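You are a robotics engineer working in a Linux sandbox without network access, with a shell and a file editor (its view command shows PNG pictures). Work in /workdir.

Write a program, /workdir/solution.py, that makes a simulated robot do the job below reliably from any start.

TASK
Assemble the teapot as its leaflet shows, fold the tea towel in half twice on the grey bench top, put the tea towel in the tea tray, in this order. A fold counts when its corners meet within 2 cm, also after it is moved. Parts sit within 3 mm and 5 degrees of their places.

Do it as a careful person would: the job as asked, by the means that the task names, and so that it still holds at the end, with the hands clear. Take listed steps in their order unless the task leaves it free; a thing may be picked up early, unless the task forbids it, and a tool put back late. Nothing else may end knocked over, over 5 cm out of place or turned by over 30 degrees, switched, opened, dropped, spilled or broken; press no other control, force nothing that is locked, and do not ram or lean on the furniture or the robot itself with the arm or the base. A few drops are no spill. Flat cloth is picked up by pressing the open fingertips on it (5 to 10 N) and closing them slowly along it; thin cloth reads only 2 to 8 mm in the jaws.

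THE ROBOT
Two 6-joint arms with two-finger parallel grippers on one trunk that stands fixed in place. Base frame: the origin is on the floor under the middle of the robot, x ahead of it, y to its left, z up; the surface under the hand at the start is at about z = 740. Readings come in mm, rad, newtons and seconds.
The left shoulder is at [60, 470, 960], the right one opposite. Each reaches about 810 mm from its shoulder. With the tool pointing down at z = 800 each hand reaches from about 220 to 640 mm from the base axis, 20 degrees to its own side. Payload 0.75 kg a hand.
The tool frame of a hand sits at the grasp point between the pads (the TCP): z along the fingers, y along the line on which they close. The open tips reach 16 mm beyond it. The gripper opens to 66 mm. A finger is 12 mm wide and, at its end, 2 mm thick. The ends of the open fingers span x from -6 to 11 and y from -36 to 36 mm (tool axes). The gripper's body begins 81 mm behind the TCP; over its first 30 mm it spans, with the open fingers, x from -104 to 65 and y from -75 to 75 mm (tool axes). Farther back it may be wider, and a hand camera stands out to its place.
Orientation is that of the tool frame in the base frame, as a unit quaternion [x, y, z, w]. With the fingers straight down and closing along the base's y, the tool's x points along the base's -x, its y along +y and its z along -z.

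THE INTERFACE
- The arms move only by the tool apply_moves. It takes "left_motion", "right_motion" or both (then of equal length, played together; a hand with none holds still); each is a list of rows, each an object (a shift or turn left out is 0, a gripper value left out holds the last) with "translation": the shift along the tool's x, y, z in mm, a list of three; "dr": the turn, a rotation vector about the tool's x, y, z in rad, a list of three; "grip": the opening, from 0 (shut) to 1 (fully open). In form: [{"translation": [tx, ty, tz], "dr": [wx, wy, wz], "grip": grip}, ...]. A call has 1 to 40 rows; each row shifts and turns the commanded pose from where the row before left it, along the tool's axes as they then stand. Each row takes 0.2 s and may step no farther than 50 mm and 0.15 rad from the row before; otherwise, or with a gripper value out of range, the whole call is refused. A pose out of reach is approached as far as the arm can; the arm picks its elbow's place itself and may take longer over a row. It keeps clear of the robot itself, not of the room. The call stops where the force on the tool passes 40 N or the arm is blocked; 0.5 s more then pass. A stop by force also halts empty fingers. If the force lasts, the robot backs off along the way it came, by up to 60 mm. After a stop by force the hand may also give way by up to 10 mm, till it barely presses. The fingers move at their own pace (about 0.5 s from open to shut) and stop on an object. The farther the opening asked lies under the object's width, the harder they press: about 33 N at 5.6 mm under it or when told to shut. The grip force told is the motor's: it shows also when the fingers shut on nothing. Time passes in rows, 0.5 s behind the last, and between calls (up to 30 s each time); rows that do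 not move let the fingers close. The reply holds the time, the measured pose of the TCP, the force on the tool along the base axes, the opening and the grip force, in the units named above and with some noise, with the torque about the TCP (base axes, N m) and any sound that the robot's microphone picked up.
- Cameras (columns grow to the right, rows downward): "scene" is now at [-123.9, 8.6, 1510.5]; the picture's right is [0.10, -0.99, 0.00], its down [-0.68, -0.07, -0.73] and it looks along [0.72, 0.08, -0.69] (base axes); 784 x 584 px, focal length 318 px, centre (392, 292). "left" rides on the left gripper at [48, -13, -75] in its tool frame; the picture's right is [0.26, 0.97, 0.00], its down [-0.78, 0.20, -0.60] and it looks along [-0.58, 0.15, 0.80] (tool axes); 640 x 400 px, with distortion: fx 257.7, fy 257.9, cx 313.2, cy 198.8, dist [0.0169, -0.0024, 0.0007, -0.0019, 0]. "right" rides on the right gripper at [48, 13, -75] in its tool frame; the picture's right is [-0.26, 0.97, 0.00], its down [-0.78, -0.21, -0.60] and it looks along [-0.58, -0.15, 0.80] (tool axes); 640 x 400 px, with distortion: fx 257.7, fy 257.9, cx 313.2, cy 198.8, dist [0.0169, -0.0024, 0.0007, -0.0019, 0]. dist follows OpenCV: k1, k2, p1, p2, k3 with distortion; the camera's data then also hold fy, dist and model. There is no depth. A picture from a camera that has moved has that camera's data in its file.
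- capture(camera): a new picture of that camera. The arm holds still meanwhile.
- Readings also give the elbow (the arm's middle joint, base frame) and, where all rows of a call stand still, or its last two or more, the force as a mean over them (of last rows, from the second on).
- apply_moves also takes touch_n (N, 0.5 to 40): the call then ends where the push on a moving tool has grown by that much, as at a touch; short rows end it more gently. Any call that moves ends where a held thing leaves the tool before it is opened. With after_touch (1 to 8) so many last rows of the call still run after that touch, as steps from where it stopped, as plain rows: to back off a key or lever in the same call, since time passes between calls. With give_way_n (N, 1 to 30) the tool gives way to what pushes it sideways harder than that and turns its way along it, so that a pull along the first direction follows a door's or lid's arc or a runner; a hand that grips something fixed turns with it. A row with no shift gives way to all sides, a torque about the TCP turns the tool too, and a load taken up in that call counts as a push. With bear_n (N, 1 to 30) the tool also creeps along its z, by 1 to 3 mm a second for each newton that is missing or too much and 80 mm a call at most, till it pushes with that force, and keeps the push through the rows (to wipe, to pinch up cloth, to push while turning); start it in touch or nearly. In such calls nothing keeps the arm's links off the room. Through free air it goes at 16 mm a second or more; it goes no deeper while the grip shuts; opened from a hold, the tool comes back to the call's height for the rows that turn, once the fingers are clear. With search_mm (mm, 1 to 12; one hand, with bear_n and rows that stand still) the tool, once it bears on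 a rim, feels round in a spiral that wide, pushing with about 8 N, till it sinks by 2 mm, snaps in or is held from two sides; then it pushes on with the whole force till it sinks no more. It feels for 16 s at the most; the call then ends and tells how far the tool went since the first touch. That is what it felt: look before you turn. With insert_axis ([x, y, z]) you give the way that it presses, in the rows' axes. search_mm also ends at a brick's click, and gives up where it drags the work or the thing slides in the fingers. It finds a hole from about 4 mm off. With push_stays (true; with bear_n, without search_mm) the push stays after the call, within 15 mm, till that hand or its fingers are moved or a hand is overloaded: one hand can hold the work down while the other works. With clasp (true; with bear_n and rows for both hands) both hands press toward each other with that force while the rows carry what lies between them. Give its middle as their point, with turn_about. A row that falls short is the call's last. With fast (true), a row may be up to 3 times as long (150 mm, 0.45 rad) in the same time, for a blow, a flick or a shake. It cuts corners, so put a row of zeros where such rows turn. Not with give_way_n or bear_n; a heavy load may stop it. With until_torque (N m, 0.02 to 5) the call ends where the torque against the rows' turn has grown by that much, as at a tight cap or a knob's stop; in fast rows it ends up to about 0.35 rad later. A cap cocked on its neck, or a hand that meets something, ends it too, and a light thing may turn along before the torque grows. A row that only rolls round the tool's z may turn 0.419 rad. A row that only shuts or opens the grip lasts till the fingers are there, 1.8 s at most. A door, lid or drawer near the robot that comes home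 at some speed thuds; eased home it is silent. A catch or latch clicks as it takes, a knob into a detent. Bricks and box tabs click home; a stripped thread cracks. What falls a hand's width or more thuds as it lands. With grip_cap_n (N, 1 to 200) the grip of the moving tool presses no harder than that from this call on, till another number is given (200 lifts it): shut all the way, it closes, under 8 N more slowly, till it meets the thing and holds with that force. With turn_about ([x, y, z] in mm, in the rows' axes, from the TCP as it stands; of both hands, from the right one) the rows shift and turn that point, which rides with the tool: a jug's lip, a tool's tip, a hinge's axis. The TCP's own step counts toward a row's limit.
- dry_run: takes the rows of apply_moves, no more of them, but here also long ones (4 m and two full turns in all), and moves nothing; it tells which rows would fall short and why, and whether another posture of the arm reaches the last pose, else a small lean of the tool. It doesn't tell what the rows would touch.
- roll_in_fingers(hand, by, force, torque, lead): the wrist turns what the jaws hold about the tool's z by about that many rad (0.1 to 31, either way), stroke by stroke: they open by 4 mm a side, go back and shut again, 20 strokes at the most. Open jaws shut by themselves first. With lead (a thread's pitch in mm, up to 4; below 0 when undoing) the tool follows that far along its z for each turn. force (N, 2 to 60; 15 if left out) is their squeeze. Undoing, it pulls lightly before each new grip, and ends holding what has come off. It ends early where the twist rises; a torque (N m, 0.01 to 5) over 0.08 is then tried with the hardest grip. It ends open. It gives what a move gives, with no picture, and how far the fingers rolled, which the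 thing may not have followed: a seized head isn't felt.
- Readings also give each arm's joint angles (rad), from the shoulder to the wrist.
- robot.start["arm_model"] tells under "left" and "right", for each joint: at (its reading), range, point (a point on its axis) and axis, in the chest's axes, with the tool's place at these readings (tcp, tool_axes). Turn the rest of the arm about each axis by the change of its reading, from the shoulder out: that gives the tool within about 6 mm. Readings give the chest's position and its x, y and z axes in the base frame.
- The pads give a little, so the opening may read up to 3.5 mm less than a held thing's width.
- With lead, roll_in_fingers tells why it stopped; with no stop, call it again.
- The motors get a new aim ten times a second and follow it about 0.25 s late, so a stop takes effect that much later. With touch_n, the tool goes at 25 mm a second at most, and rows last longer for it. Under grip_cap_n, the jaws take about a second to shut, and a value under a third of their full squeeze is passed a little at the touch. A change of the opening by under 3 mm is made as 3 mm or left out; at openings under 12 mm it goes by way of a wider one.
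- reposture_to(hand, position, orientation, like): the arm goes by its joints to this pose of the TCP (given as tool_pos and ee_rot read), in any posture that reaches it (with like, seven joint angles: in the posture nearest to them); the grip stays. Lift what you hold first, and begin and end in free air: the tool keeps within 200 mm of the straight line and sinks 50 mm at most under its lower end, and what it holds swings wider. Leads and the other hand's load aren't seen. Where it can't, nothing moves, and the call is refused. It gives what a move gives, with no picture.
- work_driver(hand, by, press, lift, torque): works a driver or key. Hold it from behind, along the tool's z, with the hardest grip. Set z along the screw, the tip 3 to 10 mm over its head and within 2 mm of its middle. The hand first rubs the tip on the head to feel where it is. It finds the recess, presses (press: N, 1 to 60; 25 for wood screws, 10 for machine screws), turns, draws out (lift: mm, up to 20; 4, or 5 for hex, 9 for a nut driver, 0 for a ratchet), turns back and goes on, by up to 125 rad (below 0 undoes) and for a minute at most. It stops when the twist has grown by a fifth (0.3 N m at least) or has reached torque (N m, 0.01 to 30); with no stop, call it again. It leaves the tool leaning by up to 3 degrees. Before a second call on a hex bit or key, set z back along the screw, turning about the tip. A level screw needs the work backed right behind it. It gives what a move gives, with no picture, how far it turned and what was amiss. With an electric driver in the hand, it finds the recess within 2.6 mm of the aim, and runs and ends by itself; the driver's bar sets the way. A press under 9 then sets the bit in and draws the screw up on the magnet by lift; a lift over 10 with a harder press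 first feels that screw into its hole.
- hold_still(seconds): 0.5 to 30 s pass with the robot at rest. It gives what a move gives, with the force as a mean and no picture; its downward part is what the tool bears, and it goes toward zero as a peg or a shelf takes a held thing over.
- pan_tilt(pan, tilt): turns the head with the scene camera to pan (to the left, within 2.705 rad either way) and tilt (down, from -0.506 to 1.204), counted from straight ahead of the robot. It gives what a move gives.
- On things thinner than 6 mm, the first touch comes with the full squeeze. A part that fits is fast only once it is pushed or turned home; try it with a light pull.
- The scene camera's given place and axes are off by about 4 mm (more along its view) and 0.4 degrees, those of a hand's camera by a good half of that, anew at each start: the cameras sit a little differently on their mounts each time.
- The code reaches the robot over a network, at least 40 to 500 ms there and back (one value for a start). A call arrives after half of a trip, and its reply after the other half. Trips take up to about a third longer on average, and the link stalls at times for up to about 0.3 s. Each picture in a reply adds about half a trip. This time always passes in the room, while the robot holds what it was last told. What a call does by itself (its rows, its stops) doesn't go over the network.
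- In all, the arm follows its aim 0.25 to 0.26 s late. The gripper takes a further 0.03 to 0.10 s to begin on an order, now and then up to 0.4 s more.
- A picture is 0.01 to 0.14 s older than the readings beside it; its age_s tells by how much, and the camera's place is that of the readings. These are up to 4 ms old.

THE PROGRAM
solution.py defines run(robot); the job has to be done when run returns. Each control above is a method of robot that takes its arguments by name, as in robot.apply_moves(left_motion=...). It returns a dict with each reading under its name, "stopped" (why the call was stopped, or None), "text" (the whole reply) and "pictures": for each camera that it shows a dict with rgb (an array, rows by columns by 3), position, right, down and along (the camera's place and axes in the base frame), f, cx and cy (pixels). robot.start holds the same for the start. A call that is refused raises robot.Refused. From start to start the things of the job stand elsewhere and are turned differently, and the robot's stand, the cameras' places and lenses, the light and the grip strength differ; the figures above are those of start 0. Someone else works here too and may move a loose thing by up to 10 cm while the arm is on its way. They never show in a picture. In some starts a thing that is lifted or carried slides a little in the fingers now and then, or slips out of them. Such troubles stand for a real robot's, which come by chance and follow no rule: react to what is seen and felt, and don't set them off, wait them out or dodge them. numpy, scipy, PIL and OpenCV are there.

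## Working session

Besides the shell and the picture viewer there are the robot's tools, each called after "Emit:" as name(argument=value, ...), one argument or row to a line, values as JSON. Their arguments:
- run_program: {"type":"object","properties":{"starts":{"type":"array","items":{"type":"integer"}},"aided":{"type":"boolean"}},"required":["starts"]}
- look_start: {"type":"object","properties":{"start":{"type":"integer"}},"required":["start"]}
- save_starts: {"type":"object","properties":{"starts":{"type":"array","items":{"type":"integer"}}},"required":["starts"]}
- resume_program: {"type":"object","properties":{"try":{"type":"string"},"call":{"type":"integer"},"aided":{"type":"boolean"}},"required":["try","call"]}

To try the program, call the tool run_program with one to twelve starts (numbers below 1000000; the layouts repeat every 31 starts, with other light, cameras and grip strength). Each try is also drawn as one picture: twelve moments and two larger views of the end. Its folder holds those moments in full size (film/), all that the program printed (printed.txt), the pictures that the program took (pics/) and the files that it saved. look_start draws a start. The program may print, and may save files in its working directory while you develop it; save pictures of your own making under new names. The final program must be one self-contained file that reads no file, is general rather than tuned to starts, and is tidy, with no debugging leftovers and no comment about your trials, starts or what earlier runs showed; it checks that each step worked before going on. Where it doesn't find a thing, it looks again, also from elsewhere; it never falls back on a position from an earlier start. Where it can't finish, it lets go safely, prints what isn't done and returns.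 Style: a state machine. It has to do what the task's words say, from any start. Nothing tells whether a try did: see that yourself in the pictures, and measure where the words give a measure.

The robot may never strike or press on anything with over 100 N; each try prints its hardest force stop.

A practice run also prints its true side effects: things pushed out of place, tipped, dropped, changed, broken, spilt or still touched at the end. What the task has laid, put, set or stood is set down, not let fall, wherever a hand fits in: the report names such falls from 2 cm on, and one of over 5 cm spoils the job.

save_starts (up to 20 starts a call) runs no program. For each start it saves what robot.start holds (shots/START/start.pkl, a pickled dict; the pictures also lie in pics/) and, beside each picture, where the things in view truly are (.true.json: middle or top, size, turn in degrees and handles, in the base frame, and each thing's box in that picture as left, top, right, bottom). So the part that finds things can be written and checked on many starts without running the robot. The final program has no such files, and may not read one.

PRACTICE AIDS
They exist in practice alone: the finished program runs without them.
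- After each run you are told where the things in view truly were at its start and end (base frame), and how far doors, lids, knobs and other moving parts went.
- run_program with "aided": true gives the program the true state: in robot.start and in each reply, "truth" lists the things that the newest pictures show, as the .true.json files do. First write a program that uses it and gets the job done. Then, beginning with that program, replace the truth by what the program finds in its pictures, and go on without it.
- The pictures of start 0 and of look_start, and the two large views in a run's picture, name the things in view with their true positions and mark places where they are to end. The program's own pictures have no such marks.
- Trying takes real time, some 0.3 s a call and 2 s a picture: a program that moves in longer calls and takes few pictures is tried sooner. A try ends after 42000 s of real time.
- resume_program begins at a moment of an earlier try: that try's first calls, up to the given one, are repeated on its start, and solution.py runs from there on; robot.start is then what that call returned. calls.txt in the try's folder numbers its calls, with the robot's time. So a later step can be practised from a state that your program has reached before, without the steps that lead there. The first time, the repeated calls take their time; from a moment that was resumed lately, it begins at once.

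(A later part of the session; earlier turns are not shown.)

```bash
cd /workdir && cat src/20_view.py src/30_parts.py src/40_calib.py
```

```text
# ---------------------------------------------------------------- pictures

# A finger's edges as the hand camera sees them, and its hull; y counts outward from its pad.
FINGER_EDGES = np.array([[[7.3, 0.0, 15.6], [1.3, -0.1, 15.5]],
                         [[-1.8, 0.2, 12.5], [-22.26, 5.91, -43.5]],
                         [[9.44, 2.83, 13.5], [15.83, 16.83, -18.5]]])
FINGER_HULLS = [np.array([[9.3, 0, 15.6], [-0.7, 0, 15.6], [9.3, 2.5, 15.6], [-28, 7, -58], [19, 24, -35],
                          [5, 34, -62]]),
                np.array([[19, 8, -31], [21, 23, -33], [17, 34, -35], [8, 44, -46], [-25, 60, -66], [-25, 20, -66]])]


def on_fingers(points, opening):
    """Points of one finger, placed on both in the tool frame."""
    return [(points + [0, opening / 2, 0]) * [1, sign, 1] for sign in (1, -1)]


class View:
    """A picture with the pose of its camera; a hand's picture follows that arm's calibration."""

    def __init__(self, picture, arm=None, joints=None):
        self.rgb = picture["rgb"]
        self.focal = np.array([picture["f"], picture.get("fy", picture["f"])])
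        self.centre = np.array([picture["cx"], picture["cy"]])
        self.distortion = np.array(picture.get("dist", np.zeros(5)), float)
        self.arm = arm
        hidden = np.pad(np.zeros(np.subtract(self.rgb.shape[:2], 2), np.uint8), 1, constant_values=1)
        if arm:
            self.joints = arm.joints if joints is None else joints
            self.follow_arm()
            for hull in FINGER_HULLS:
                for points in on_fingers(hull, arm.opening):
                    pixels = self.lens((points - arm.mount[0]) @ arm.mount[1]).astype(np.int32)
                    cv2.fillConvexPoly(hidden, cv2.convexHull(pixels), 1)
        else:
            axes = np.column_stack([picture[key] for key in ("right", "down", "along")])
            self.given = np.array(picture["position"], float), rot(rotvec(axes))
            self.correct(np.zeros(6))
        self.clear = cv2.dilate(hidden, np.ones((9, 9))) == 0
        self.smooth = cv2.GaussianBlur(self.rgb.astype(np.float32) + 25, (0, 0), 0.7)
        self.tone = np.log(self.smooth)
        slope = cv2.Sobel(self.tone, -1, 1, 0) + 1j * cv2.Sobel(self.tone, -1, 0, 1)
        # The direction across the edges at each pixel, as a complex number with its angle doubled.
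        self.grain = (slope ** 2).sum(2) / ((abs(slope) ** 2).sum(2) + 0.05)
        # Lightness, red over green and green over blue, each against the bare bench.
        self.colour = (self.tone - self.bench_tone()) @ np.float32([[1 / 3, 1, 0], [1 / 3, -1, 1], [1 / 3, 0, -1]])

    def follow_arm(self):
        point, axes = self.tool = self.arm.forward(self.joints + self.arm.offset)
        self.eye, self.axes = point + axes @ self.arm.mount[0], axes @ self.arm.mount[1]

    def correct(self, error):
        """Shift and turn the scene camera from its given pose, along its own axes."""
        point, axes = self.given
        self.error, self.eye, self.axes = error, point + axes @ error[:3], axes @ rot(error[3:])

    def lens(self, points):
        """Pixels of points given in the camera's frame."""
        k1, k2, p1, p2, _ = self.distortion
        x, y = np.moveaxis(points[..., :2] / np.maximum(points[..., 2:], 1), -1, 0)
        r2 = np.minimum(x * x + y * y, 4)
        gain = 1 + k1 * r2 + k2 * r2 * r2 + np.clip(2 * p1 * y + 2 * p2 * x, -0.1, 0.1)
        return np.stack([x * gain + p2 * r2, y * gain + p1 * r2], -1) * self.focal + self.centre

    def project(self, points):
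        return self.lens((points - self.eye) @ self.axes)

    def cast(self, pixel, z):
        """The point at height z that a pixel shows."""
        ideal = cv2.undistortPoints(((pixel - self.centre) / self.focal).reshape(1, 1, 2), np.eye(3), self.distortion)
        ray = self.axes @ np.append(ideal, 1)
        return self.eye + ray * (z - self.eye[2]) / min(ray[2], -0.05)

    def sample(self, image, pixels):
        x, y = np.moveaxis(np.rint(pixels).astype(int), -1, 0)
        return image[np.clip(y, 0, image.shape[0] - 1), np.clip(x, 0, image.shape[1] - 1)]

    def shows(self, points):
        return self.sample(self.clear, self.project(points))

    def bench_tone(self):
        pixels = self.project(np.mgrid[260:880:10, -480:560:10, BENCH:BENCH + 1].reshape(3, -1).T)
        tones = self.sample(self.tone, pixels[self.sample(self.clear, pixels)])
        grey = tones[abs(tones[:, 0] - tones[:, 1] - 0.05) < 0.2]
        return np.median(grey if len(grey) > 20 else self.tone[self.clear], axis=0)

    def nearest_edges(self, pixels, normals, reach):
        """How far along each normal the likeliest edge lies, and its weight from 0 to 1."""
        steps = np.arange(-reach - 1, reach + 1.01, 0.5)
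        shades = 0
        for side in (-1, 0, 1):
            spots = (pixels + side * normals[:, ::-1] * [1, -1])[:, None] + normals[:, None] * steps[:, None]
            shades += cv2.remap(self.smooth, spots.astype(np.float32), None, cv2.INTER_CUBIC,
                                borderMode=cv2.BORDER_REPLICATE)
        slope = length((shades[:, 2:] - shades[:, :-2]) / shades.mean(1, keepdims=True))
        before, peak, after, steps = slope[:, :-2], slope[:, 1:-1], slope[:, 2:], steps[2:-2]
        merit = np.sqrt(peak) * ((peak >= before) & (peak > after)) * np.exp(-(steps / reach) ** 2)
        best = np.arange(len(pixels)), merit.argmax(1)
        fine = 0.25 * (after - before)[best] / ((2 * peak - before - after)[best] + 1e-9)
        return steps[best[1]] + np.clip(fine, -0.5, 0.5), np.minimum(peak[best] / 0.1, 1) * (merit[best] > 0)


def normals_of(pixels, ahead):
    return unit((ahead - pixels)[:, ::-1] * [1, -1])


def calibrate_mount(arm, pictures):
    """Find where the camera sits on the hand from the fingers, which stay put in all its pictures."""
    view = View({**pictures[0], "rgb": np.mean([picture["rgb"] for picture in pictures], axis=0)}, arm)
    start, end = np.concatenate(on_fingers(FINGER_EDGES, arm.opening)).transpose(1, 0, 2)
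    shares = np.linspace(0, 1, 14)[:, None, None]
    points, ahead = [(start + (end - start) * t).reshape(-1, 3) for t in (shares, shares + 0.01)]
    place, axes = arm.mount

    def mount(change):
        return place + 2 * change[:3], rot(0.25 * DEG * change[3:]) @ axes

    def project(spots, change):
        return view.lens((spots - mount(change)[0]) @ mount(change)[1])

    change = np.zeros(6)
    for reach in (22, 10, 4, 2):
        pixels = project(points, change)
        normals = normals_of(pixels, project(ahead, change))
        gaps, weights = view.nearest_edges(pixels, normals, reach)
        weights *= ((pixels > 3) & (pixels < np.array(view.rgb.shape[1::-1]) - 4)).all(1)
        change = least_squares(
            lambda c: np.append((((project(points, c) - pixels) * normals).sum(1) - gaps) * weights, 0.3 * c),
            change, loss="soft_l1", f_scale=0.15 * reach).x
    dbg("mount", arm.side, change, np.median(abs(gaps)))  #DBG
    arm.mount = mount(change)
# ---------------------------------------------------------------- the teapot's parts

class Part:
    """A round part, given by its section (radius, height) and recognised by outline and colour.

    creases: corners of the section that show as lines even where they are no silhouette.
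    patches: circles (radius, height) on it, each with its colour against the bench.
    """

    def __init__(self, name, section, creases, patches):
        self.name, self.creases, self.patches = name, creases, patches
        self.section = np.array(section, float)
        self.radius, self.height = self.section.max(0)
        solid = np.zeros((420, 280), np.uint8)
        cv2.fillPoly(solid, [np.rint((self.section + [0, 2]) * 4).astype(np.int32)], 1)
        self.solid = cv2.erode(solid, np.ones((3, 3))) > 0

    def hides(self, points, eye):
        """Which of the points the part hides from the eye, all in its own frame."""
        rays = unit(eye - points)
        first = np.maximum(((UP * self.height / 2 - points) * rays).sum(1) - 70, 1.2)
        spots = points[:, None] + rays[:, None] * (first[:, None] + np.arange(140))[..., None]
        return self.solid[np.clip(spots[..., 2] * 4 + 8.5, 0, 419).astype(int),
                          np.minimum(length(spots[..., :2]) * 4 + 0.5, 279).astype(int)].any(1)

    def outline(self, eye, step):
        """Points on the lines that show from the eye, and points just ahead of them on those lines."""
        far = length(eye[:2]) + 1e-6
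        sides = np.roll(self.section, -1, 0) - self.section
        found = []
        for index, (r, z) in enumerate(self.section):
            (dr0, dz0), (dr, dz) = sides[index - 1], sides[index]
            if r == 0:
                continue
            angles = np.linspace(-np.pi, np.pi, int(2 * np.pi * r / step) + 4, endpoint=False)
            below, above = [b * (far * np.cos(angles) - r) > a * (eye[2] - z) for a, b in ((dr0, dz0), (dr, dz))]
            shown = (below != above) & (dr0 * dz > dz0 * dr) | below & above & (index in self.creases)
            found += [[(r, z, angle), (r, z, angle + 0.01)] for angle in angles[shown]]
            cosine = (r + dr / dz * (eye[2] - z)) / far if dz > 0 else 1
            count = int(np.hypot(dr, dz) / step + 0.5) if abs(cosine) < 0.95 else 0
            found += [[(r + dr * t, z + dz * t, sign * np.arccos(cosine)) for t in ((k + 0.5) / count, (k + 0.6) / count)]
                      for k in range(count) for sign in (1, -1)]
        r, z, angle = np.array(found).T
        points, ahead = np.stack([r * np.cos(angle + bearing(eye)), r * np.sin(angle + bearing(eye)), z], -1)
        shown = ~self.hides(points, eye)
        return points[shown], ahead[shown]

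    def swatches(self, eye):
        """Visible points on the patches, and their colours."""
        circle = np.array([direction(angle) for angle in np.arange(12) * 30 * DEG])
        points = np.concatenate([r * circle + z * UP for r, z, _ in self.patches])
        colours = np.repeat([colour for _, _, colour in self.patches], len(circle), axis=0)
        shown = ~self.hides(points, eye)
        return points[shown], colours[shown]


BLACK, STEEL, WHITE = (-0.87, 0.02, 0.0), (-0.35, 0.0, -0.01), (0.38, 0.02, 0.04)
GREEN, CREAM = (-0.83, -0.22, 0.19), (0.19, 0.07, 0.26)
BASE = Part("warmer base",
            [(0, 0), (59.9, 0), (59.9, 4.5), (58.4, 6), (45, 6), (45, 11.5), (43.5, 13), (41, 13), (41, 6), (28, 6),
             (28, 11), (26, 11), (24.6, 9.5), (24.6, 6), (0, 6)],
            [6, 7, 10, 11], [(55, 6, BLACK), (34, 6, BLACK)])
DISH = Part("candle dish", [(0, 0), (23.6, 0), (23.6, 13), (20.5, 13), (19.3, 11.5), (19.3, 3), (0, 3)],
            [2, 3], [(22.5, 13, GREEN), (12, 3, GREEN)])
TEALIGHT = Part("tealight", [(0, 0), (18.4, 0), (18.4, 16), (0, 16)], [2], [(11, 16, WHITE)])
RING = Part("warmer ring", [(45.7, 0), (48.6, 0), (48.6, 45), (45.7, 45)],
            [2, 3], [(49, 22, STEEL), (45.5, 30, STEEL)])
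TEAPOT = Part("teapot",
              [(0, 0), (45, 0), (45, 6), (51.4, 6), (60.3, 22.9), (61.4, 39.5), (60.8, 50.6), (53.2, 67.5),
               (40, 75.4), (28.9, 80.2), (28.9, 92), (25.9, 92), (25.9, 78.2), (50, 50), (40, 10), (0, 10)],
              [9], [(47, 71.5, CREAM), (57, 60, CREAM)])
STRAINER = Part("strainer",
                [(0, 0), (24.4, 0), (24.4, 55.7), (29, 55.7), (29, 67), (22.4, 67), (21, 65.5), (21, 3), (0, 3)],
                [4, 5], [(24.4, 25, STEEL), (21, 50, BLACK), (29, 61, STEEL)])
LID = Part("lid",
           [(0, 0), (19, 0), (19, 8), (29.8, 8), (29.8, 10), (25.7, 14), (8.7, 14), (8.7, 28.6), (5.4, 32), (0, 32)],
           [6], [(20, 14, CREAM), (4, 32, GREEN)])
PARTS = [BASE, DISH, TEALIGHT, RING, TEAPOT, STRAINER, LID]
UPRIGHT = np.eye(3)
GOOD_MATCH = 0.42


class Sighting:
    """A part's pose as one picture shows it. screens holds the poses of parts that may hide it."""

    def __init__(self, view, part, pose, screens=None):
        self.view, self.part, self.screens = view, part, screens or {}
        self.eye, self.camera_axes = view.eye, view.axes
        self.foot, self.axes = pose
        self.merit = self.share = 0.0

    @property
    def distance(self):
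        return length(self.view.eye - self.foot)

    @property
    def tilt(self):
        return np.arccos(min(self.axes[2, 2], 1))

    def unscreened(self, points):
        shown = np.ones(len(points), bool)
        for part, (foot, axes) in self.screens.items():
            if part is not self.part:
                shown &= ~part.hides((points - foot) @ axes, (self.view.eye - foot) @ axes)
        return shown

    def lines(self):
        """The outline's points, their pixels and the normals there."""
        step = max(2 * self.distance / self.view.focal[0], self.part.radius / 12)
        outline = self.part.outline((self.view.eye - self.foot) @ self.axes, step)
        points, ahead = self.foot + np.array(outline) @ self.axes.T
        shown = self.unscreened(points)
        pixels = self.view.project(points[shown])
        return points[shown], pixels, normals_of(pixels, self.view.project(ahead[shown]))

    def search(self, reach):
        """Slide the part to where outline and colours match best, within so many pixels."""
        view = self.view
        points, pixels, normals = self.lines()
        swatches, colours = self.part.swatches((view.eye - self.foot) @ self.axes)
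        swatches = self.foot + swatches @ self.axes.T
        shown = self.unscreened(swatches)
        if len(points) < 10 or not shown.any():
            self.merit = self.share = 0.0
            return self
        shifts = np.mgrid[-reach:reach + 1, -reach:reach + 1].reshape(2, -1, 1).transpose(1, 2, 0)

        def mean_in_view(values, spots):
            clear = view.sample(view.clear, spots)
            return (values * clear).mean(1) / np.maximum(clear.mean(1), 0.45)

        match = view.sample(view.grain, pixels + shifts) * (normals @ [1, -1j]) ** 2
        spots = view.project(swatches[shown]) + shifts
        misfit = length((view.sample(view.colour, spots) - colours[shown]) / ([0.7, 0.22, 0.22] if view.arm else [0.4, 0.13, 0.13]))
        merit = mean_in_view(match.real, pixels + shifts) * np.sqrt(mean_in_view(1 / (1 + misfit ** 2), spots))
        best = merit.argmax()
        self.merit, self.share = merit[best], view.sample(view.clear, pixels + shifts[best]).mean()
        if self.merit > 0 and reach:
            middle = points.mean(0)
            self.foot = self.foot + view.cast(view.project(middle) + shifts[best], middle[2]) - middle
        return self

    def refine(self, rise=0.3, tip=0.2 * DEG):
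        """Fit the outline to the edges. rise and tip: how far height and tilt may be off."""
        view = self.view
        stiffness = np.diag(1 / np.array([20, 20, rise, tip, tip]) ** 2)
        total = np.zeros(5)
        for reach in (7, 6, 5, 4, 3, 3, 2, 2) if self.distance < 300 else (3, 2, 2, 2):
            points, pixels, normals = self.lines()
            clear = view.sample(view.clear, pixels)
            if clear.sum() < 10:
                break
            gaps, weights = view.nearest_edges(pixels, normals, reach)
            weights *= clear * 10 / clear.sum() / (1 + (3 * gaps / reach) ** 2)
            pivot = self.foot + self.axes[:, 2] * self.part.height / 2
            motions = [*np.eye(3), *(np.cross(axis, points - pivot) for axis in np.eye(3)[:2])]
            slopes = np.array([((view.project(points + motion / 1000) - pixels) * normals).sum(1) * 1000
                               for motion in motions])
            step = np.linalg.solve(slopes * weights @ slopes.T + stiffness, slopes * weights @ gaps - stiffness @ total)
            total += step
            turn = rot([*step[3:], 0])
            self.foot, self.axes = pivot + step[:3] + turn @ (self.foot - pivot), turn @ self.axes
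        return self.search(0)


def scan(view, part):
    """The best match for a part anywhere on the bench."""
    cells = np.mgrid[230:880:80, -720:900:100, BENCH:BENCH + 1].reshape(3, -1).T
    reaches = (60 * view.focal[0] / np.maximum((cells - view.eye) @ view.axes[:, 2], 300)).astype(int)
    found = [Sighting(view, part, (cell, UPRIGHT)).search(reach)
             for cell, reach, shown in zip(cells, reaches, view.shows(cells)) if shown]
    found.sort(key=lambda sighting: -sighting.merit)
    return max((sighting.search(2).refine() for sighting in found[:4]), key=lambda sighting: sighting.merit)
# ---------------------------------------------------------------- calibration

def adjust(arms, scene, sightings, feet):
    """Fit the joints' offsets, the scene camera's pose and the parts' places to all sightings."""
    parts = list(feet)
    seen = np.array([(s.foot + s.axes[:, 2] * s.part.height / 2 - s.eye) @ s.camera_axes for s in sightings])
    rays, ranges = unit(seen), length(seen)
    across = 0.7 + 0.0015 * ranges
    along = 1.5 + 0.002 * ranges ** 2 / [s.part.radius for s in sightings]
    views = {s.view for s in sightings if s.view.arm}

    def errors(x):
        known = [x[:18]]
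        for arm, offset in zip(arms, x[:12].reshape(2, 6)):
            arm.offset = offset * 2.5 * DEG
            # The readings are truest with the tool pointing down in the middle of the arm's range.
            point = at_height(arm.shoulder, 800) + [450, 0, 0]
            known.append((arm.forward(arm.inverse((point, TOOL_DOWN)) + arm.offset)[0] - point) / 1.8)
        scene.correct(x[12:18] * [4, 4, 4, 0.4 * DEG, 0.4 * DEG, 0.4 * DEG])
        for view in views:
            view.follow_arm()
        feet.update({part: at_height(spot, BENCH) for part, spot in zip(parts, x[18:].reshape(-1, 2))})
        misses = [(feet[s.part] + UP * s.part.height / 2 - s.view.eye) @ s.view.axes for s in sightings] - seen
        depth = (misses * rays).sum(1)
        misses = misses / across[:, None] + rays * (depth / along - depth / across)[:, None]
        return np.concatenate([*known, (misses / (1 + (misses ** 2).sum(1, keepdims=True) / 4) ** 0.3).ravel()])

    start = np.concatenate([*(arm.offset / (2.5 * DEG) for arm in arms), np.zeros(6),
                            *(feet[part][:2] for part in parts)])
    errors(least_squares(errors, start, max_nfev=12).x)


def calibrate(arms, scene, found, views):
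    """Work out the true poses of the arms from their pictures of the parts; returns the parts' places."""
    feet = {s.part: s.foot for s in found}

    def sight(view, reach, tip):
        view.follow_arm()
        poses = {part: (foot, UPRIGHT) for part, foot in feet.items()}
        near = [Sighting(view, part, pose, poses).search(reach) for part, pose in poses.items()
                if length(pose[0] - view.eye) < 650]
        fitted = [s.refine(30, tip) for s in near if s.merit > 0.25 and s.share > 0.7]
        return [s for s in fitted if s.merit > GOOD_MATCH]

    sightings = []
    for view in views:
        known = sum(s.view.arm is view.arm for s in sightings)
        sightings += sight(view, 45 if known < 6 else 20, 2 * DEG)
        adjust(arms, scene, found + sightings, feet)
    sightings = [s for view in views for s in sight(view, 10, 0.3 * DEG)]
    adjust(arms, scene, found + sightings, feet)
    dbg("calibrated", [(a.offset / DEG, sum(s.view.arm is a for s in sightings)) for a in arms])  #DBG
    _ST["sightings"] = sightings  #DBG
    if any(sum(s.view.arm is arm for s in sightings) < 5 for arm in arms):
        raise StepFailed("a hand's camera saw too few parts to calibrate its arm")
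    return feet
```

```bash
cd /workdir && cat src/50_bench.py src/60_grasp.py; cat dev/dbg.py dev/asm.py
```

```text
# ---------------------------------------------------------------- what stands on the bench

RED, WOOD = (-0.21, 0.77, 0.09), (-0.31, 0.34, 0.33)
TOWEL_SIZE = np.array([282.0, 402.0])
TRAY_FLOOR = BENCH + 6
SQUARE = np.array([[-1, -1, 1], [1, -1, 1], [1, 1, 1], [-1, 1, 1]])
TOWEL_SHAPE = SQUARE * [*TOWEL_SIZE / 2, 2]
TRAY_SHAPE = SQUARE * [132, 101, 14]
LEAFLET_SHAPE = np.array([[0, -210, 0], [125, -210, 265], [125, 210, 265], [0, 210, 0]])
# The teapot's handle and spout: distance from its axis toward the handle, and height.
HANDLE = np.array([(68, 68), (80, 70), (93, 62), (95, 45), (90, 30), (75, 24)])
SPOUT = np.array([(-73, 32), (-81, 50), (-88, 68), (-95, 81)])
# Boxes round the hand: x from and to, half width beyond the half opening, z from and to.
FINGER_BOXES = [(-7, 12, 9, 0, 16), (-14, 17, 18, -20, 0), (-30, 22, 35, -81, -20)]
BODY_BOX = (-104, 65, 75, -200, -81)
FOREARM_RADIUS = 45
DECK = np.mgrid[172:173, -700:701:25, BENCH:900:30].reshape(3, -1).T


def likeness(view, colour):
    return np.exp(-(((view.colour - colour) / [0.6, 0.22, 0.16]) ** 2).sum(2))


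def along_sides(corners, count):
    shares = ((np.arange(count) + 0.5) / count)[:, None, None]
    return (corners + (np.roll(corners, -1, 0) - corners) * shares).reshape(-1, 3)


def inset(corners, point):
    """How far a point lies inside a convex outline whose corners run anticlockwise."""
    inward = np.cross(UP, unit(np.roll(corners, -1, 0) - corners))
    return ((point - corners) * inward).sum(1).min()


def fit_rectangle(view, image, shape):
    """Where on the bench the shape has the image high inside and low outside: corners and contrast."""
    rim = along_sides(shape, 10)
    inward = np.tile(unit(np.roll(shape, 1, 0) - shape), (10, 1))
    trials = np.mgrid[250:830:30, -720:721:30, -85:90:10].reshape(3, -1).T
    for margin in (30, 12, 6, 4):
        turns = np.array([rot_z(yaw * DEG).T for yaw in trials[:, 2]])
        places = (trials * [1, 1, 0] + BENCH * UP)[:, None]
        inner, outer = [view.sample(image, view.project(places + (rim + inward * side) @ turns))
                        for side in (margin, -margin)]
        contrast = (inner - outer).mean(1)
        best = contrast.argmax()
        trials = trials[best] + np.mgrid[-4:5, -4:5, -4:5].reshape(3, -1).T * [1, 1, 0.3] * margin / 4
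    return places[best] + shape @ turns[best], contrast[best]


def handle_bearing(view, foot):
    angles = np.arange(0, 360, 2) * DEG
    match = 0
    for line, colour in ((HANDLE, GREEN), (SPOUT, CREAM)):
        points = np.array([foot + line[:, :1] * direction(angle) + line[:, 1:] * UP for angle in angles])
        beside = ~TEAPOT.hides(points.reshape(-1, 3) - foot + 150 * unit(points.reshape(-1, 3) - view.eye),
                               view.eye - foot).reshape(len(angles), -1)
        match += ((view.sample(likeness(view, colour), view.project(points)) - 0.3) * beside).sum(1)
    return angles[(match + np.roll(match, 1) + np.roll(match, -1)).argmax()]


def surface(part, handle=0.0):
    """Points all over a part, in its own frame."""
    circle = np.array([direction(angle) for angle in np.arange(0, 360, 20) * DEG])
    points = [r * circle + z * UP for r, z in part.section[:part.section[:, 1].argmax() + 1]] + [[part.height * UP]]
    if part is TEAPOT:
        points += [[(r + 7 * np.sign(r)) * direction(handle) + (z + 7) * UP for r, z in (*HANDLE, *SPOUT)]]
    return np.concatenate(points)


class Bench:
    """Where things were last seen, and how much room they leave."""

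    def __init__(self):
        self.feet = {}
        self.handle = 0.0
        self.towel = self.tray = self.leaflet = None

    def read_flat_things(self, view):
        paper = np.clip(view.colour[..., 0] / 0.25, 0, 1)
        cloth = cv2.morphologyEx(likeness(view, RED), cv2.MORPH_CLOSE, np.ones((15, 15)))
        for name, image, shape in (("towel", cloth, TOWEL_SHAPE), ("tray", likeness(view, WOOD), TRAY_SHAPE),
                                   ("leaflet", paper, LEAFLET_SHAPE)):
            corners, contrast = fit_rectangle(view, image, shape)
            dbg(name, corners.mean(0), bearing(corners[3] - corners[0]) / DEG, contrast)  #DBG
            if contrast > 0.2:
                setattr(self, name, corners)

    def obstacles(self, *without):
        low, high = self.leaflet[[0, 3]], self.leaflet[[1, 2]]
        points = [DECK, along_sides(self.tray, 12) + 4 * UP]
        points += [along_sides(low + (high - low) * share, 15)[::2] for share in np.linspace(0, 1, 12)]
        points += [along_sides(self.leaflet, 15)]
        points += [foot + surface(part, self.handle) for part, foot in self.feet.items() if part not in without]
        return np.concatenate(points)


def room(arm, pose, opening, obstacles):
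    """The least distance from the hand and forearm to the obstacles."""
    points = (obstacles - pose[0]) @ pose[1]
    boxes = [(x0, x1, y + opening / 2, z0, z1) for x0, x1, y, z0, z1 in FINGER_BOXES] + [BODY_BOX]
    gaps = [length(points - np.clip(points, (x0, -y, z0), (x1, y, z1))).min() for x0, x1, y, z0, z1 in boxes]
    elbow, wrist = arm.chain(arm.inverse(pose))[:2]
    shares = np.clip((obstacles - elbow) @ (wrist - elbow) / FOREARM ** 2, 0, 1)
    return min(*gaps, length(obstacles - elbow - shares[:, None] * (wrist - elbow)).min() - FOREARM_RADIUS)


def tool_axes(heading, lean):
    """The fingers point down, leaning toward the heading, and close level across it."""
    return rot_z(heading) @ rot_y(-lean) @ TOOL_DOWN


def tips_at(point, axes):
    return point - axes @ FINGERTIP, axes


def raised(pose, height):
    return pose[0] + height * UP, pose[1]


def route(arm, goal, obstacles, load=None, step=30.0):
    """A path to the goal that rises only as far as needed. load: points of a held thing, in the tool frame."""
    near = cKDTree(obstacles)

    def free(pose):
        return (room(arm, pose, arm.opening, obstacles) > 18
                and (load is None or near.query(pose[0] + load @ pose[1].T)[0].min() > 15))

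    line = [arm.pose] + arm.line(goal, step)
    lifts = np.array([next((lift for lift in range(0, 300, 15) if free(raised(pose, lift))), 300) for pose in line])
    lifts = np.minimum(np.maximum.accumulate(lifts), np.maximum.accumulate(lifts[::-1])[::-1])
    lifts = np.max([lifts, np.append(lifts[1:], 0), np.append(0, lifts[:-1])], axis=0)
    path = line[:1]
    for pose in [*map(raised, line, lifts), goal]:
        if length(pose[0] - path[-1][0]) > 0 or pose[1] is not path[-1][1]:
            path += arm.line(pose, 1.4 * step, path[-1])
    return path[1:]
# ---------------------------------------------------------------- holding the parts

# tips: height of the fingertips on the part; aside: their distance from its axis; width: what they close on;
# gap: their opening beforehand; squeeze in N; seat: height of its foot in the finished teapot;
# depth: how far it sinks into its seat; socket: the part that takes it.
Fit = namedtuple("Fit", "tips aside width gap squeeze seat depth socket")
FITS = {DISH: Fit(4.5, 0, 47.2, 64, 25, 6.0, 5, BASE),
        TEALIGHT: Fit(8.5, 0, 37.0, 54, 20, 9.0, 10, DISH),
        RING: Fit(30.0, 47.1, 3.0, 26, 25, 6.0, 7, BASE),
        TEAPOT: Fit(82.0, 0, 57.8, 66, 200, 45.0, 6, RING),
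        STRAINER: Fit(57.0, 0, 58.0, 66, 20, 81.0, 56, TEAPOT),
        LID: Fit(18.0, 0, 17.4, 40, 14, 140.0, 8, STRAINER)}
LEANS = np.arange(0, 51, 5) * DEG


def grasp_pose(arm, part, foot, axes):
    fit = FITS[part]
    return tips_at(foot + fit.tips * UP + arm.sign * fit.aside * axes[:, 1], axes)


def vantage(pose):
    """The pose from which the hand's camera sees well what the hand would hold at the given pose."""
    point, axes = pose
    return point - 50 * axes[:, 2] + 20 * unit(at_height(axes[:, 0], 0)), axes


def best_hold(arm, part, foot, lean, obstacles, headings=None):
    """The handiest tool axes for a part at a place, with their cost; that is infinite if none will do."""
    straight = bearing(foot - arm.shoulder)
    best = np.inf, None
    for heading in straight + np.arange(-135, 136, 15) * DEG if headings is None else headings:
        pose = grasp_pose(arm, part, foot, tool_axes(heading, lean))
        poses = pose, vantage(pose), raised(pose, FITS[part].depth + 20)
        if all(map(arm.reaches, poses)):
            gap = min(room(arm, each, FITS[part].gap, obstacles) for each in poses[:2])
            cost = (lean + 0.2 * abs(wrap(heading - straight))) / DEG + 3 * max(20 - gap, 0)
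            if gap > 4 and cost < best[0]:
                best = cost, pose[1]
    return best
import pickle, time
np.set_printoptions(precision=1, suppress=True, linewidth=220)
_LOG = []
_ST = {"t": 0.0, "n": 0, "truth": {}, "dump": []}


def dbg(*a):
    line = f"[{_ST['n']} {_ST['t']:.0f}] " + " ".join(f"{x:.2f}" if isinstance(x, (float, np.floating)) else str(x) for x in a)
    with open("log.txt", "a") as f:
        f.write(line + "\n")


def dbg_reply(r, rows, options):
    x = [l for l in r["text"].split("\n") if not l.startswith(("t:", "left_", "right_", "chest", "head")) and "joints allow" not in l and "as much as was asked" not in l]
    if x:
        dbg("TEXT", x)


def truth(name):
    return _ST["truth"].get(name)


def dbg_true(name):
    name = name if isinstance(name, str) else name.name.split()[-1]
    t = truth(name)
    if t is None:
        return ""
    if "own_corners" in t:
        c = np.array(t["own_corners"])
        d = lambda i, j: round(float(np.linalg.norm(c[i] - c[j])))
        return f"TRUE {c.astype(int).tolist()} top {t['top_z']} open {t['lies_open']} d01 {d(0,1)} d23 {d(2,3)} d03 {d(0,3)} d12 {d(1,2)} d02 {d(0,2)} d13 {d(1,3)} " + str({k: v for k, v in t.items() if k not in ('name', 'corners', 'own_corners', 'top_z', 'lies_open', 'centre')})
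    return f"TRUE {t.get('centre', t.get('top'))} z {t.get('foot_top_z')} tilt {t.get('tilt')}"


class Spy:
    def __init__(self, robot):
        self._r = robot
        self.start = robot.start
        self.Refused = robot.Refused
        self._note(robot.start)

    def _note(self, r):
        if r.get("t") is not None:
            _ST["t"] = r["t"]
        for t in r.get("truth") or []:
            _ST["truth"][t["name"].split()[-1] if t["name"] != "tea tray" else "teatray"] = t

    def __getattr__(self, name):
        def call(**k):
            r = getattr(self._r, name)(**k)
            _ST["n"] += 1
            self._note(r)
            return r
        return call


def dbg_view(pic, arm):
    import sys
    with open("views.pkl", "ab") as f:
        pickle.dump(dict(n=_ST["n"], tag=sys._getframe(2).f_code.co_name, pic=pic, side=arm.side, q=arm.joints, w=arm.opening, offset=arm.offset, mount=arm.mount, truth=dict(_ST["truth"])), f)
    return View(pic, arm)
def run(robot):
    w=Worker(Spy(robot));w.survey(0);a=Assembly(w);fails=0
    while len(a.built)<7 and fails<2:
        try:
            a.plan()
            if a.goal is None: a.worker.park(w.right);a.measure_stack()
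            a.pick()
            if a.goal is None: a.carry();a.insert();a.check_seat()
            else: a.set_down()
        except StepFailed as e:
            dbg('FAILED',e);fails+=1
            if a.hold or fails>1 or 'where it was' not in str(e): return
            a.look_around(0)
    w.park(*w.arms);w.scene_view()
```

```bash
cd /workdir && cat src/70_job.py; cat dev/kin.py dev/kin2.py dev/vw.py dev/cal_t.py dev/rep.py
```

```text
# ---------------------------------------------------------------- the job

class Worker(Rig):
    """The robot with its cameras and what it knows of the bench."""

    def __init__(self, robot):
        super().__init__(robot)
        self.bench = Bench()
        self.scene_error = np.zeros(6)

    def picture(self, camera):
        return self.robot.capture(camera=camera)["pictures"][camera]

    def hand_view(self, arm):
        return dbg_view(self.picture(arm.side), arm)  #DBG
        return View(self.picture(arm.side), arm)

    def scene_view(self):
        view = View(self.picture("scene"))
        view.correct(self.scene_error)
        return view

    def turn_head(self, attempt):
        self.robot.pan_tilt(pan=(0.05, 0.4, -0.3)[attempt % 3], tilt=0.88)

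    def travel(self, arm, goal, part=None, load=None, step=35.0):
        self.follow({arm: route(arm, goal, self.bench.obstacles(part), load, step)})

    def park(self, *arms):
        """Take the hands up and aside, out of the scene camera's way."""
        for arm in arms:
            point = np.array([230, 660 * arm.sign, 1060.0])
            if length(arm.pose[0] - point) > 30:
                lift = np.clip(1000 - arm.pose[0][2], 0, 120)
                back = 0.25 * at_height(arm.shoulder - arm.pose[0], 0) * (length(arm.shoulder - arm.pose[0]) > 450)
                high = at_height(arm.pose[0] + back, max(arm.pose[0][2], 1030))
                self.move(arm, raised(arm.pose, lift), (high, arm.facing(high)), (point, arm.facing(point)), step=40)

    def survey_pictures(self, arm, targets, swing):
        """Pictures of each target from two sides, with the joint angles at which they were taken."""
        shots = []
        for index, target in enumerate(targets):
            for side, least in ((1, 25), (-1, 50))[::(-1) ** index]:
                heading = bearing(target - arm.shoulder) + side * swing
                for slant in range(least, 70, 5):
                    axes = tool_axes(heading, min(slant - 25, 25) * DEG)
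                    eye = at_height(target, 1010) - direction(heading) * (1010 - target[2]) * np.tan(slant * DEG)
                    pose = eye - axes @ arm.mount[0], axes
                    if arm.reaches(pose) and room(arm, pose, MAX_OPENING, self.bench.obstacles()) > 40:
                        self.travel(arm, pose)
                        shots.append((self.picture(arm.side), arm.joints))
                        break
        self.park(arm)
        return shots

    def survey(self, attempt):
        """Find everything, and calibrate both arms on the parts."""
        self.grip(self.arms, MAX_OPENING)
        self.park(*self.arms)
        self.turn_head(attempt)
        bench, scene = self.bench, self.scene_view()
        found = [scan(scene, part) for part in PARTS]
        bench.read_flat_things(scene)
        missing = [s.part.name for s in found if s.merit < GOOD_MATCH]
        missing += [name for name in ("towel", "tray", "leaflet") if getattr(bench, name) is None]
        if missing:
            raise StepFailed("not found: " + ", ".join(missing))
        bench.feet = {s.part: s.foot for s in found}
        bench.handle = handle_bearing(scene, bench.feet[TEAPOT])
        views = []
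        for arm in self.arms:
            targets = sorted(bench.feet.values(), key=lambda foot: length(foot - arm.shoulder))[:3 + attempt]
            shots = self.survey_pictures(arm, targets, (35 - 20 * attempt) * DEG)
            if len(shots) < 3:
                raise StepFailed(f"too few places for the {arm.side} hand to look from")
            calibrate_mount(arm, [picture for picture, _ in shots])
            views += [View(picture, arm, joints) for picture, joints in shots]
        bench.feet = calibrate(self.arms, scene, found, views)
        self.scene_error = scene.error
        bench.read_flat_things(scene)
        dbg("handle", bench.handle / DEG - 360, [(p.name, f[:2]) for p, f in bench.feet.items()])  #DBG


class Assembly:
    """Puts the teapot together on its base, part by part."""

    def __init__(self, worker):
        self.worker, self.bench = worker, worker.bench
        self.built = [BASE]
        self.arm = self.hold = self.goal = self.axes = None

    @property
    def part(self):
        return PARTS[len(self.built)]

    @property
    def builder(self):
        return min(self.worker.arms, key=lambda arm: length(arm.shoulder - self.bench.feet[BASE]))

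    @property
    def seat(self):
        fit = FITS[self.part]
        return at_height(self.bench.feet[fit.socket], self.bench.feet[BASE][2] + fit.seat)

    @property
    def landmark(self):
        """The part by which the stack is best recognised."""
        return [part for part in self.built if part.radius > 40][-1]

    def sighting(self, view, part, reach, screens=None):
        poses = {each: (foot, UPRIGHT) for each, foot in self.bench.feet.items()}
        return Sighting(view, part, poses[part], {**poses, **(screens or {})}).search(reach)

    def shift_stack(self, foot):
        shift = at_height(foot - self.bench.feet[self.landmark], 0)
        self.bench.feet.update({part: self.bench.feet[part] + shift for part in self.built})

    def look_around(self, attempt):
        """Find the stack and the loose parts anew with the scene camera."""
        worker, feet = self.worker, self.bench.feet
        worker.park(*worker.arms)
        worker.turn_head(attempt)
        scene = worker.scene_view()
        for part in [self.landmark] + PARTS[len(self.built):]:
            seen = self.sighting(scene, part, 3).refine()
            if seen.merit < GOOD_MATCH:
                seen = scan(scene, part)
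            dbg("around", part.name, seen.merit, seen.foot, dbg_true(part))  #DBG
            if seen.merit < GOOD_MATCH:
                raise StepFailed(f"the {part.name} is not to be seen")
            if part is self.landmark:
                self.shift_stack(seen.foot)
            else:
                feet[part] = seen.foot
        self.bench.handle = handle_bearing(scene, feet[TEAPOT])
        self.bench.read_flat_things(scene)

    def measure_stack(self):
        """Look at the socket for the next part from close by."""
        worker, arm, feet, socket = self.worker, self.builder, self.bench.feet, FITS[self.part].socket
        top = feet[socket] + socket.height * UP
        obstacles = self.bench.obstacles(*self.built)
        cost, axes = min((best_hold(arm, DISH, top, lean, obstacles) for lean in LEANS), key=lambda hold: hold[0])
        if axes is None:
            raise StepFailed("the warmer base is out of reach")
        worker.travel(arm, raised(vantage(tips_at(top, axes)), 20))
        view = worker.hand_view(arm)
        seen = self.sighting(view, self.landmark, 30).refine()
        if seen.merit < GOOD_MATCH:
            raise StepFailed(f"the {self.landmark.name} is not where it was")
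        self.shift_stack(seen.foot)
        feet[socket] = self.sighting(view, socket, 3).refine().foot
        dbg("stack", seen.merit, seen.foot, feet[socket], dbg_true(socket))  #DBG

    def holds(self, arm, start, end, onto):
        """The cost and the tool axes at both ends for taking the part from one place to another."""
        part, bench = self.part, self.bench
        around, beside = bench.obstacles(part, *(onto if start[2] > BENCH + 4 else [])), bench.obstacles(part, *onto)
        best = np.inf, None, None
        for lean in LEANS:
            if 2 * lean / DEG > best[0]:
                break
            across = bench.handle + np.array([90, -90]) * DEG if part is TEAPOT else None
            cost, pick = best_hold(arm, part, start, lean, around, across)
            if pick is not None:
                if part is TEAPOT:
                    across = bearing(-pick[:, 0]) - bench.handle + np.array([-90, -60, -120]) * DEG
                more, place = best_hold(arm, part, end, lean, beside, across)
                if cost + more < best[0]:
                    best = cost + more, pick, place
        return best

    def plan(self):
        """Choose the arm and the hold: straight to the seat, or else to a spot where the builder takes over."""
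        bench, foot = self.bench, self.bench.feet[self.part]
        self.arm, self.goal = self.builder, None
        cost, *self.axes = self.holds(self.arm, foot, self.seat, self.built)
        if cost < 100:
            return
        near = cKDTree(bench.obstacles(self.part)[:, :2])
        spots = [spot + 2 * UP * (inset(bench.towel, spot) > 0)
                 for spot in np.mgrid[290:560:30, -240:241:30, BENCH:BENCH + 1].reshape(3, -1).T
                 if abs(inset(bench.towel, spot)) > 45 and inset(bench.tray, spot) < 0 and near.query(spot[:2])[0] > 80]
        spots.sort(key=lambda spot: abs(length((spot - self.builder.shoulder)[:2]) - 520) + 0.1 * spot[0])
        giver = min(self.worker.arms, key=lambda arm: length(arm.shoulder - foot))
        for spot in spots:
            first, *axes = self.holds(giver, foot, spot, [])
            if first < cost and self.holds(self.builder, spot, self.seat, self.built)[0] < min(cost, 120):
                self.arm, self.goal, self.axes = giver, spot, axes
                return
        if cost == np.inf:
            raise StepFailed(f"no hand can take the {self.part.name} to its place")

    def check_hold(self):
        """See that the part is in the fingers, and note how it lies there."""
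        arm, part = self.arm, self.part
        view = self.worker.hand_view(arm)
        point, axes = view.tool
        seen = Sighting(view, part, (point + axes @ self.hold[0], axes @ self.hold[1])).search(12).refine(0.4, 3 * DEG)
        dbg("hold", part.name, arm.opening, seen.merit, seen.foot, seen.tilt / DEG, (seen.foot - point) @ axes - self.hold[0], dbg_true(part))  #DBG
        if seen.merit < 0.3 or arm.opening < FITS[part].width - 6:
            self.hold = None
            raise StepFailed(f"the {part.name} is not in the fingers")
        self.hold = (seen.foot - point) @ axes, axes.T @ seen.axes
        return seen

    def pick(self):
        worker, arm, part, fit = self.worker, self.arm, self.part, FITS[self.part]
        dbg("plan", part.name, arm.side, self.goal, [(round(bearing(-a[:, 0]) / DEG), round(np.arccos(-a[2, 2]) / DEG)) for a in self.axes])  #DBG
        worker.park(*(other for other in worker.arms if other is not arm))
        worker.grip([arm], MAX_OPENING, grip_cap_n=fit.squeeze)
        worker.travel(arm, vantage(grasp_pose(arm, part, self.bench.feet[part], self.axes[0])))
        seen = self.sighting(worker.hand_view(arm), part, 30).refine()
        dbg("seen", part.name, seen.merit, seen.foot, dbg_true(part))  #DBG
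        if seen.merit < GOOD_MATCH:
            raise StepFailed(f"the {part.name} is not where it was")
        self.bench.feet[part] = seen.foot
        grasp = grasp_pose(arm, part, seen.foot, self.axes[0])
        worker.grip([arm], fit.gap)
        worker.move(arm, raised(grasp, 25), raised(grasp, 15), step=12)
        worker.settle(arm, raised(grasp, 14), 1.5, 4)
        worker.settle(arm, grasp, 1.2, 4)
        worker.grip([arm], *np.linspace(fit.gap, fit.width, 4)[1:], 0, grip_cap_n=fit.squeeze)
        self.hold = (seen.foot - grasp[0]) @ grasp[1], grasp[1].T
        worker.shift(arm, 20 * UP, step=6)
        self.check_hold()

    def holding_at(self, foot, lean=1.0):
        """The pose that has the held part upright with its foot at this point."""
        axes = self.axes[1]
        axes = rot(lean * np.cross(axes @ self.hold[1][:, 2], UP)) @ axes
        return foot - axes @ self.hold[0], axes

    def carry_to(self, pose):
        load = self.hold[0] + surface(self.part, self.bench.handle) @ self.hold[1].T
        self.worker.travel(self.arm, pose, self.part, load, step=20)

    def carry(self):
        """Take the part over its seat, and see on the way whether the stack still stands where it did."""
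        arm, fit = self.arm, FITS[self.part]
        above = raised(self.holding_at(self.seat), fit.depth + 20)
        back, aside = unit(at_height(above[1][:, 0], 0)), above[1][:, 1]
        obstacles = self.bench.obstacles(self.part)
        shifts = [30 * back + 30 * UP, 150 * back, 110 * aside + 40 * UP, -110 * aside + 40 * UP, 200 * back + 80 * UP]
        for shift in shifts[self.part is TEAPOT:]:
            pose = above[0] + shift, above[1]
            if arm.reaches(pose) and room(arm, pose, arm.opening, obstacles) > 15:
                self.carry_to(pose)
                held = self.check_hold()
                seen = self.sighting(held.view, self.landmark, 30, {self.part: (held.foot, held.axes)}).refine()
                dbg("stack?", seen.merit, seen.share, seen.foot - self.bench.feet[self.landmark])  #DBG
                if seen.merit > 0.35:
                    if length(seen.foot - self.bench.feet[self.landmark]) > 5:
                        self.shift_stack(seen.foot)
                    self.carry_to(raised(self.holding_at(self.seat), fit.depth + 20))
                    return
        raise StepFailed(f"the {self.landmark.name} is not where it was")

    def release(self, foot):
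        worker, arm, fit = self.worker, self.arm, FITS[self.part]
        worker.grip([arm], fit.width + 4, min(fit.width + 14, MAX_OPENING))
        self.hold, self.bench.feet[self.part] = None, foot
        pose = arm.pose
        worker.shift(arm, 22 * UP, step=6)
        worker.grip([arm], MAX_OPENING)
        worker.move(arm, vantage(pose))

    def set_down(self):
        """Stand the part on the spot where the other hand takes it over."""
        self.carry_to(raised(self.holding_at(self.goal), 18))
        self.check_hold()
        self.worker.move(self.arm, self.holding_at(self.goal), step=4)
        self.release(self.goal)

    def insert(self):
        """Lower the part along a narrowing helix, so that it finds the mouth of its seat."""
        worker, arm, fit = self.worker, self.arm, FITS[self.part]
        spare = max(fit.depth - fit.tips, 0)
        inside = max(fit.depth - 6, spare)
        for radius in (1.5, 2.5, 3.5):
            self.check_hold()
            point, axes = home = self.holding_at(self.seat)
            worker.settle(arm, raised(home, fit.depth + 4), 1.5, 5)
            helix = [(point + radius * min(4 - 4 * t, 1) * direction(8 * np.pi * t)
                      + np.interp(t, (0, 1), (fit.depth + 2, inside)) * UP, axes) for t in np.linspace(0, 1, 26)]
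            worker.follow({arm: helix})
            dbg("insert", arm.pose[0] - home[0] - inside * UP, arm.force)  #DBG
            if arm.pose[0][2] - point[2] < inside + 2.5:
                if inside > spare:
                    worker.move(arm, raised(home, spare), step=5)
                return self.release(self.seat)
            worker.move(arm, raised(home, fit.depth + 8), step=4)
        raise StepFailed(f"the {self.part.name} does not go into its seat")

    def check_seat(self):
        part, seat = self.part, self.seat
        seen = self.sighting(self.worker.hand_view(self.arm), part, 20).refine(5, 4 * DEG)
        dbg("SEATED", part.name, seen.merit, seen.foot - seat, seen.tilt / DEG, dbg_true(part), dbg_true(FITS[part].socket))  #DBG
        self.bench.feet[part] = seen.foot
        if seen.merit < 0.3 or length(seen.foot - seat) > 7 or seen.tilt > 9 * DEG:
            raise StepFailed(f"the {part.name} does not sit in its place")
        if part is TEAPOT:
            self.bench.handle += bearing(self.axes[1][:, 0]) - bearing(self.axes[0][:, 0])
        self.bench.feet[part] = seat
        self.built.append(part)
from vw import *
import json
key=lambda p:p.name.split()[-1]
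OUT=[]
for run in sys.argv[1:]:
    E=load(run)
    for side in('left','right'):
        W=[e for e in E if e['side']==side];a=mk(W[0]).arm;sv=[]
        for f in sorted(glob.glob(f'runs/{run}/pics/*{side}.png'))[1:-len(W)]:
            p=json.load(open(f[:-3]+'json'));p=p.get('camera_data',p);ax=np.column_stack([p[k] for k in('right','down','along')]);ax=rot(rotvec(ax))@rot(CAMERA_MOUNT[side][1]).T
            sv.append({**W[0],'n':0,'w':66,'truth':E[0]['truth'],'pic':{**W[0]['pic'],'rgb':cv2.imread(f)[...,::-1]},'q':a.inverse((p['position']-ax@CAMERA_MOUNT[side][0],ax))})
        O=[]
        for e in sv+W:
            v=mk(e);T={p:e['truth'][key(p)] for p in PARTS};poses={p:(at_height(t['centre'],(sum(t['foot_top_z'])+t['centre'][2])/3-p.height/2),UPRIGHT) for p,t in T.items()}
            for p in PARTS:
                if T[p]['tilt']>0 or p is TEAPOT or length(poses[p][0]-v.eye)>450: continue
                s=Sighting(v,p,poses[p],poses).search(14)
                if s.merit<.3 or s.share<.7: continue
                s.refine(30,.3*DEG)
                if s.merit>.55: O.append((e['n'],key(p),e['q'],(s.foot+s.axes[:,2]*p.height/2-v.eye)@v.axes,poses[p][0]+UP*p.height/2,p.radius))
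        OUT.append((run,side,a.offset,a.mount,O))
pickle.dump(OUT,open('/tmp/kin.pkl','wb'))
from vw import *
for run,side,off,mount,O in pickle.load(open('/tmp/kin.pkl','rb')):
    a=Arm(side);M=np.array([o[3] for o in O]);r=unit(M);d=length(M);al=1+.002*d*d/[o[5] for o in O]
    def f(x,use):
        x=x*use;P=[]
        for o in O:
            q=o[2];pt,ax=a.forward(q+x[:6]*2.5*DEG+x[12:18]*.01*(q-[0,.7,1.5,0,.9,0]));R=rot([*x[6:8]*.5*DEG,0]);pt=a.shoulder+R@(pt-a.shoulder)+x[9:12]*5;ax=R@ax
            P.append(((o[4]-pt)@ax-mount[0])@mount[1])
        m=P-M;dp=(m*r).sum(1);return np.r_[((m-r*dp[:,None])/.5+r*(dp/al)[:,None]).ravel(),x]
    print(run,side,len(O))
    for name,ix in(('off',[]),('tilt',[6,7]),('shift',[9,10,11]),('gain',range(12,18)),('t+s',[6,7,9,10,11])):
        use=np.zeros(18);use[[*range(6),*ix]]=1;x=np.zeros(18);x[:6]=off/2.5/DEG;s=least_squares(f,x,args=(use,),loss='soft_l1',max_nfev=15)
        print('  ',name,round(s.cost),s.x[:6]*2.5,s.x[list(ix)])
import sys,pickle,glob;sys.path.insert(0,'/workdir/dev')
from sol import *
def load(run):
    out=[]
    with open(f'/workdir/runs/{run}/views.pkl','rb') as f:
        while True:
            try: out.append(pickle.load(f))
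            except EOFError: return out
def mk(e):
    a=Arm(e['side']);a.joints=e['q'];a.opening=e['w'];a.offset=e['offset'];a.mount=e['mount'];return View(e['pic'],a)
def sheet(ims,cols,out='/tmp/m.png'):
    while len(ims)%cols: ims.append(ims[0]*0)
    cv2.imwrite(out,np.vstack([np.hstack(ims[i:i+cols]) for i in range(0,len(ims),cols)]))
if __name__=='__main__':
    ims=[]
    for a in sys.argv[3:]:
        run,ns=a.split(':')
        for e in load(run):
            if str(e['n']) in ns.split(',') or e['tag'] in ns.split(','):
                im=cv2.resize(e['pic']['rgb'][::-1,::-1,::-1],None,fx=float(sys.argv[2]),fy=float(sys.argv[2]),interpolation=cv2.INTER_AREA);cv2.putText(im,f"{run[9:]}:{e['n']}",(5,15),0,.5,(0,255,255));ims.append(im)
    sheet(ims,int(sys.argv[1]))
import sys,json,glob,os;sys.path.insert(0,'dev')
from sol import *
import sol
M={}
for f in sorted(glob.glob('runs/008*/d.pkl'))[int(sys.argv[1])::2]:
    d=pickle.load(open(f,'rb'));v=View(d['scene']);T={t['name'].split()[-1]:t for t in d['truth']}
    tr={p:at_height(T[p.name.split()[-1]]['centre'],740) for p in PARTS}
    found=[Sighting(v,p,(tr[p],UPRIGHT)).search(8).refine() for p in PARTS];t0=time.time()
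    arms=[Arm('left'),Arm('right')];views=[]
    for a in arms:
        H=[h for h in d['hand'] if h['side']==a.side];calibrate_mount(a,[h['pic'] for h in H])
        for h in H: a.joints=h['q'];views.append(View(h['pic'],a))
    feet=calibrate(arms,v,found,views);S=sol._ST['sightings']
    print(f[9:-6],round(time.time()-t0),*[(a.offset/DEG) for a in arms],[sum(s.view.arm is a for s in S) for a in arms],*[(feet[p]-tr[p])[:2] for p in PARTS])
    for s in S:
        m=(s.foot+UP*s.part.height/2-s.eye)@s.camera_axes;q=(feet[s.part]+UP*s.part.height/2-s.view.eye)@s.view.axes
        M.setdefault(s.part.name,[]).append([s.merit*100,(length(m)/length(q)-1)*100,length(unit(m)*length(q)-q)])
    pickle.dump(([a.offset for a in arms],[a.mount for a in arms],v.error,{p.name:x for p,x in feet.items()}),open(f[:-5]+'cal.pkl','wb'))
for k,m in M.items(): print(k,len(m),*np.percentile(m,[5,50,95],axis=0).T)
def rep(f,*pairs):
    f='/workdir/'+(f if '/' in f else __import__('glob').glob(f'/workdir/src/{f}*')[0][9:]);s=open(f).read()
    for a,b in zip(pairs[::2],pairs[1::2]):
        if '...' in a and a not in s:
            x,y=a.split('...');assert s.count(x)==1,(x,s.count(x));i=s.index(x);j=s.index(y,i+len(x)) if y else len(s);s=s[:i]+b+s[j:]
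        else:
            assert s.count(a)==1,(a,s.count(a));s=s.replace(a,b)
    open(f,'w').write(s)
```

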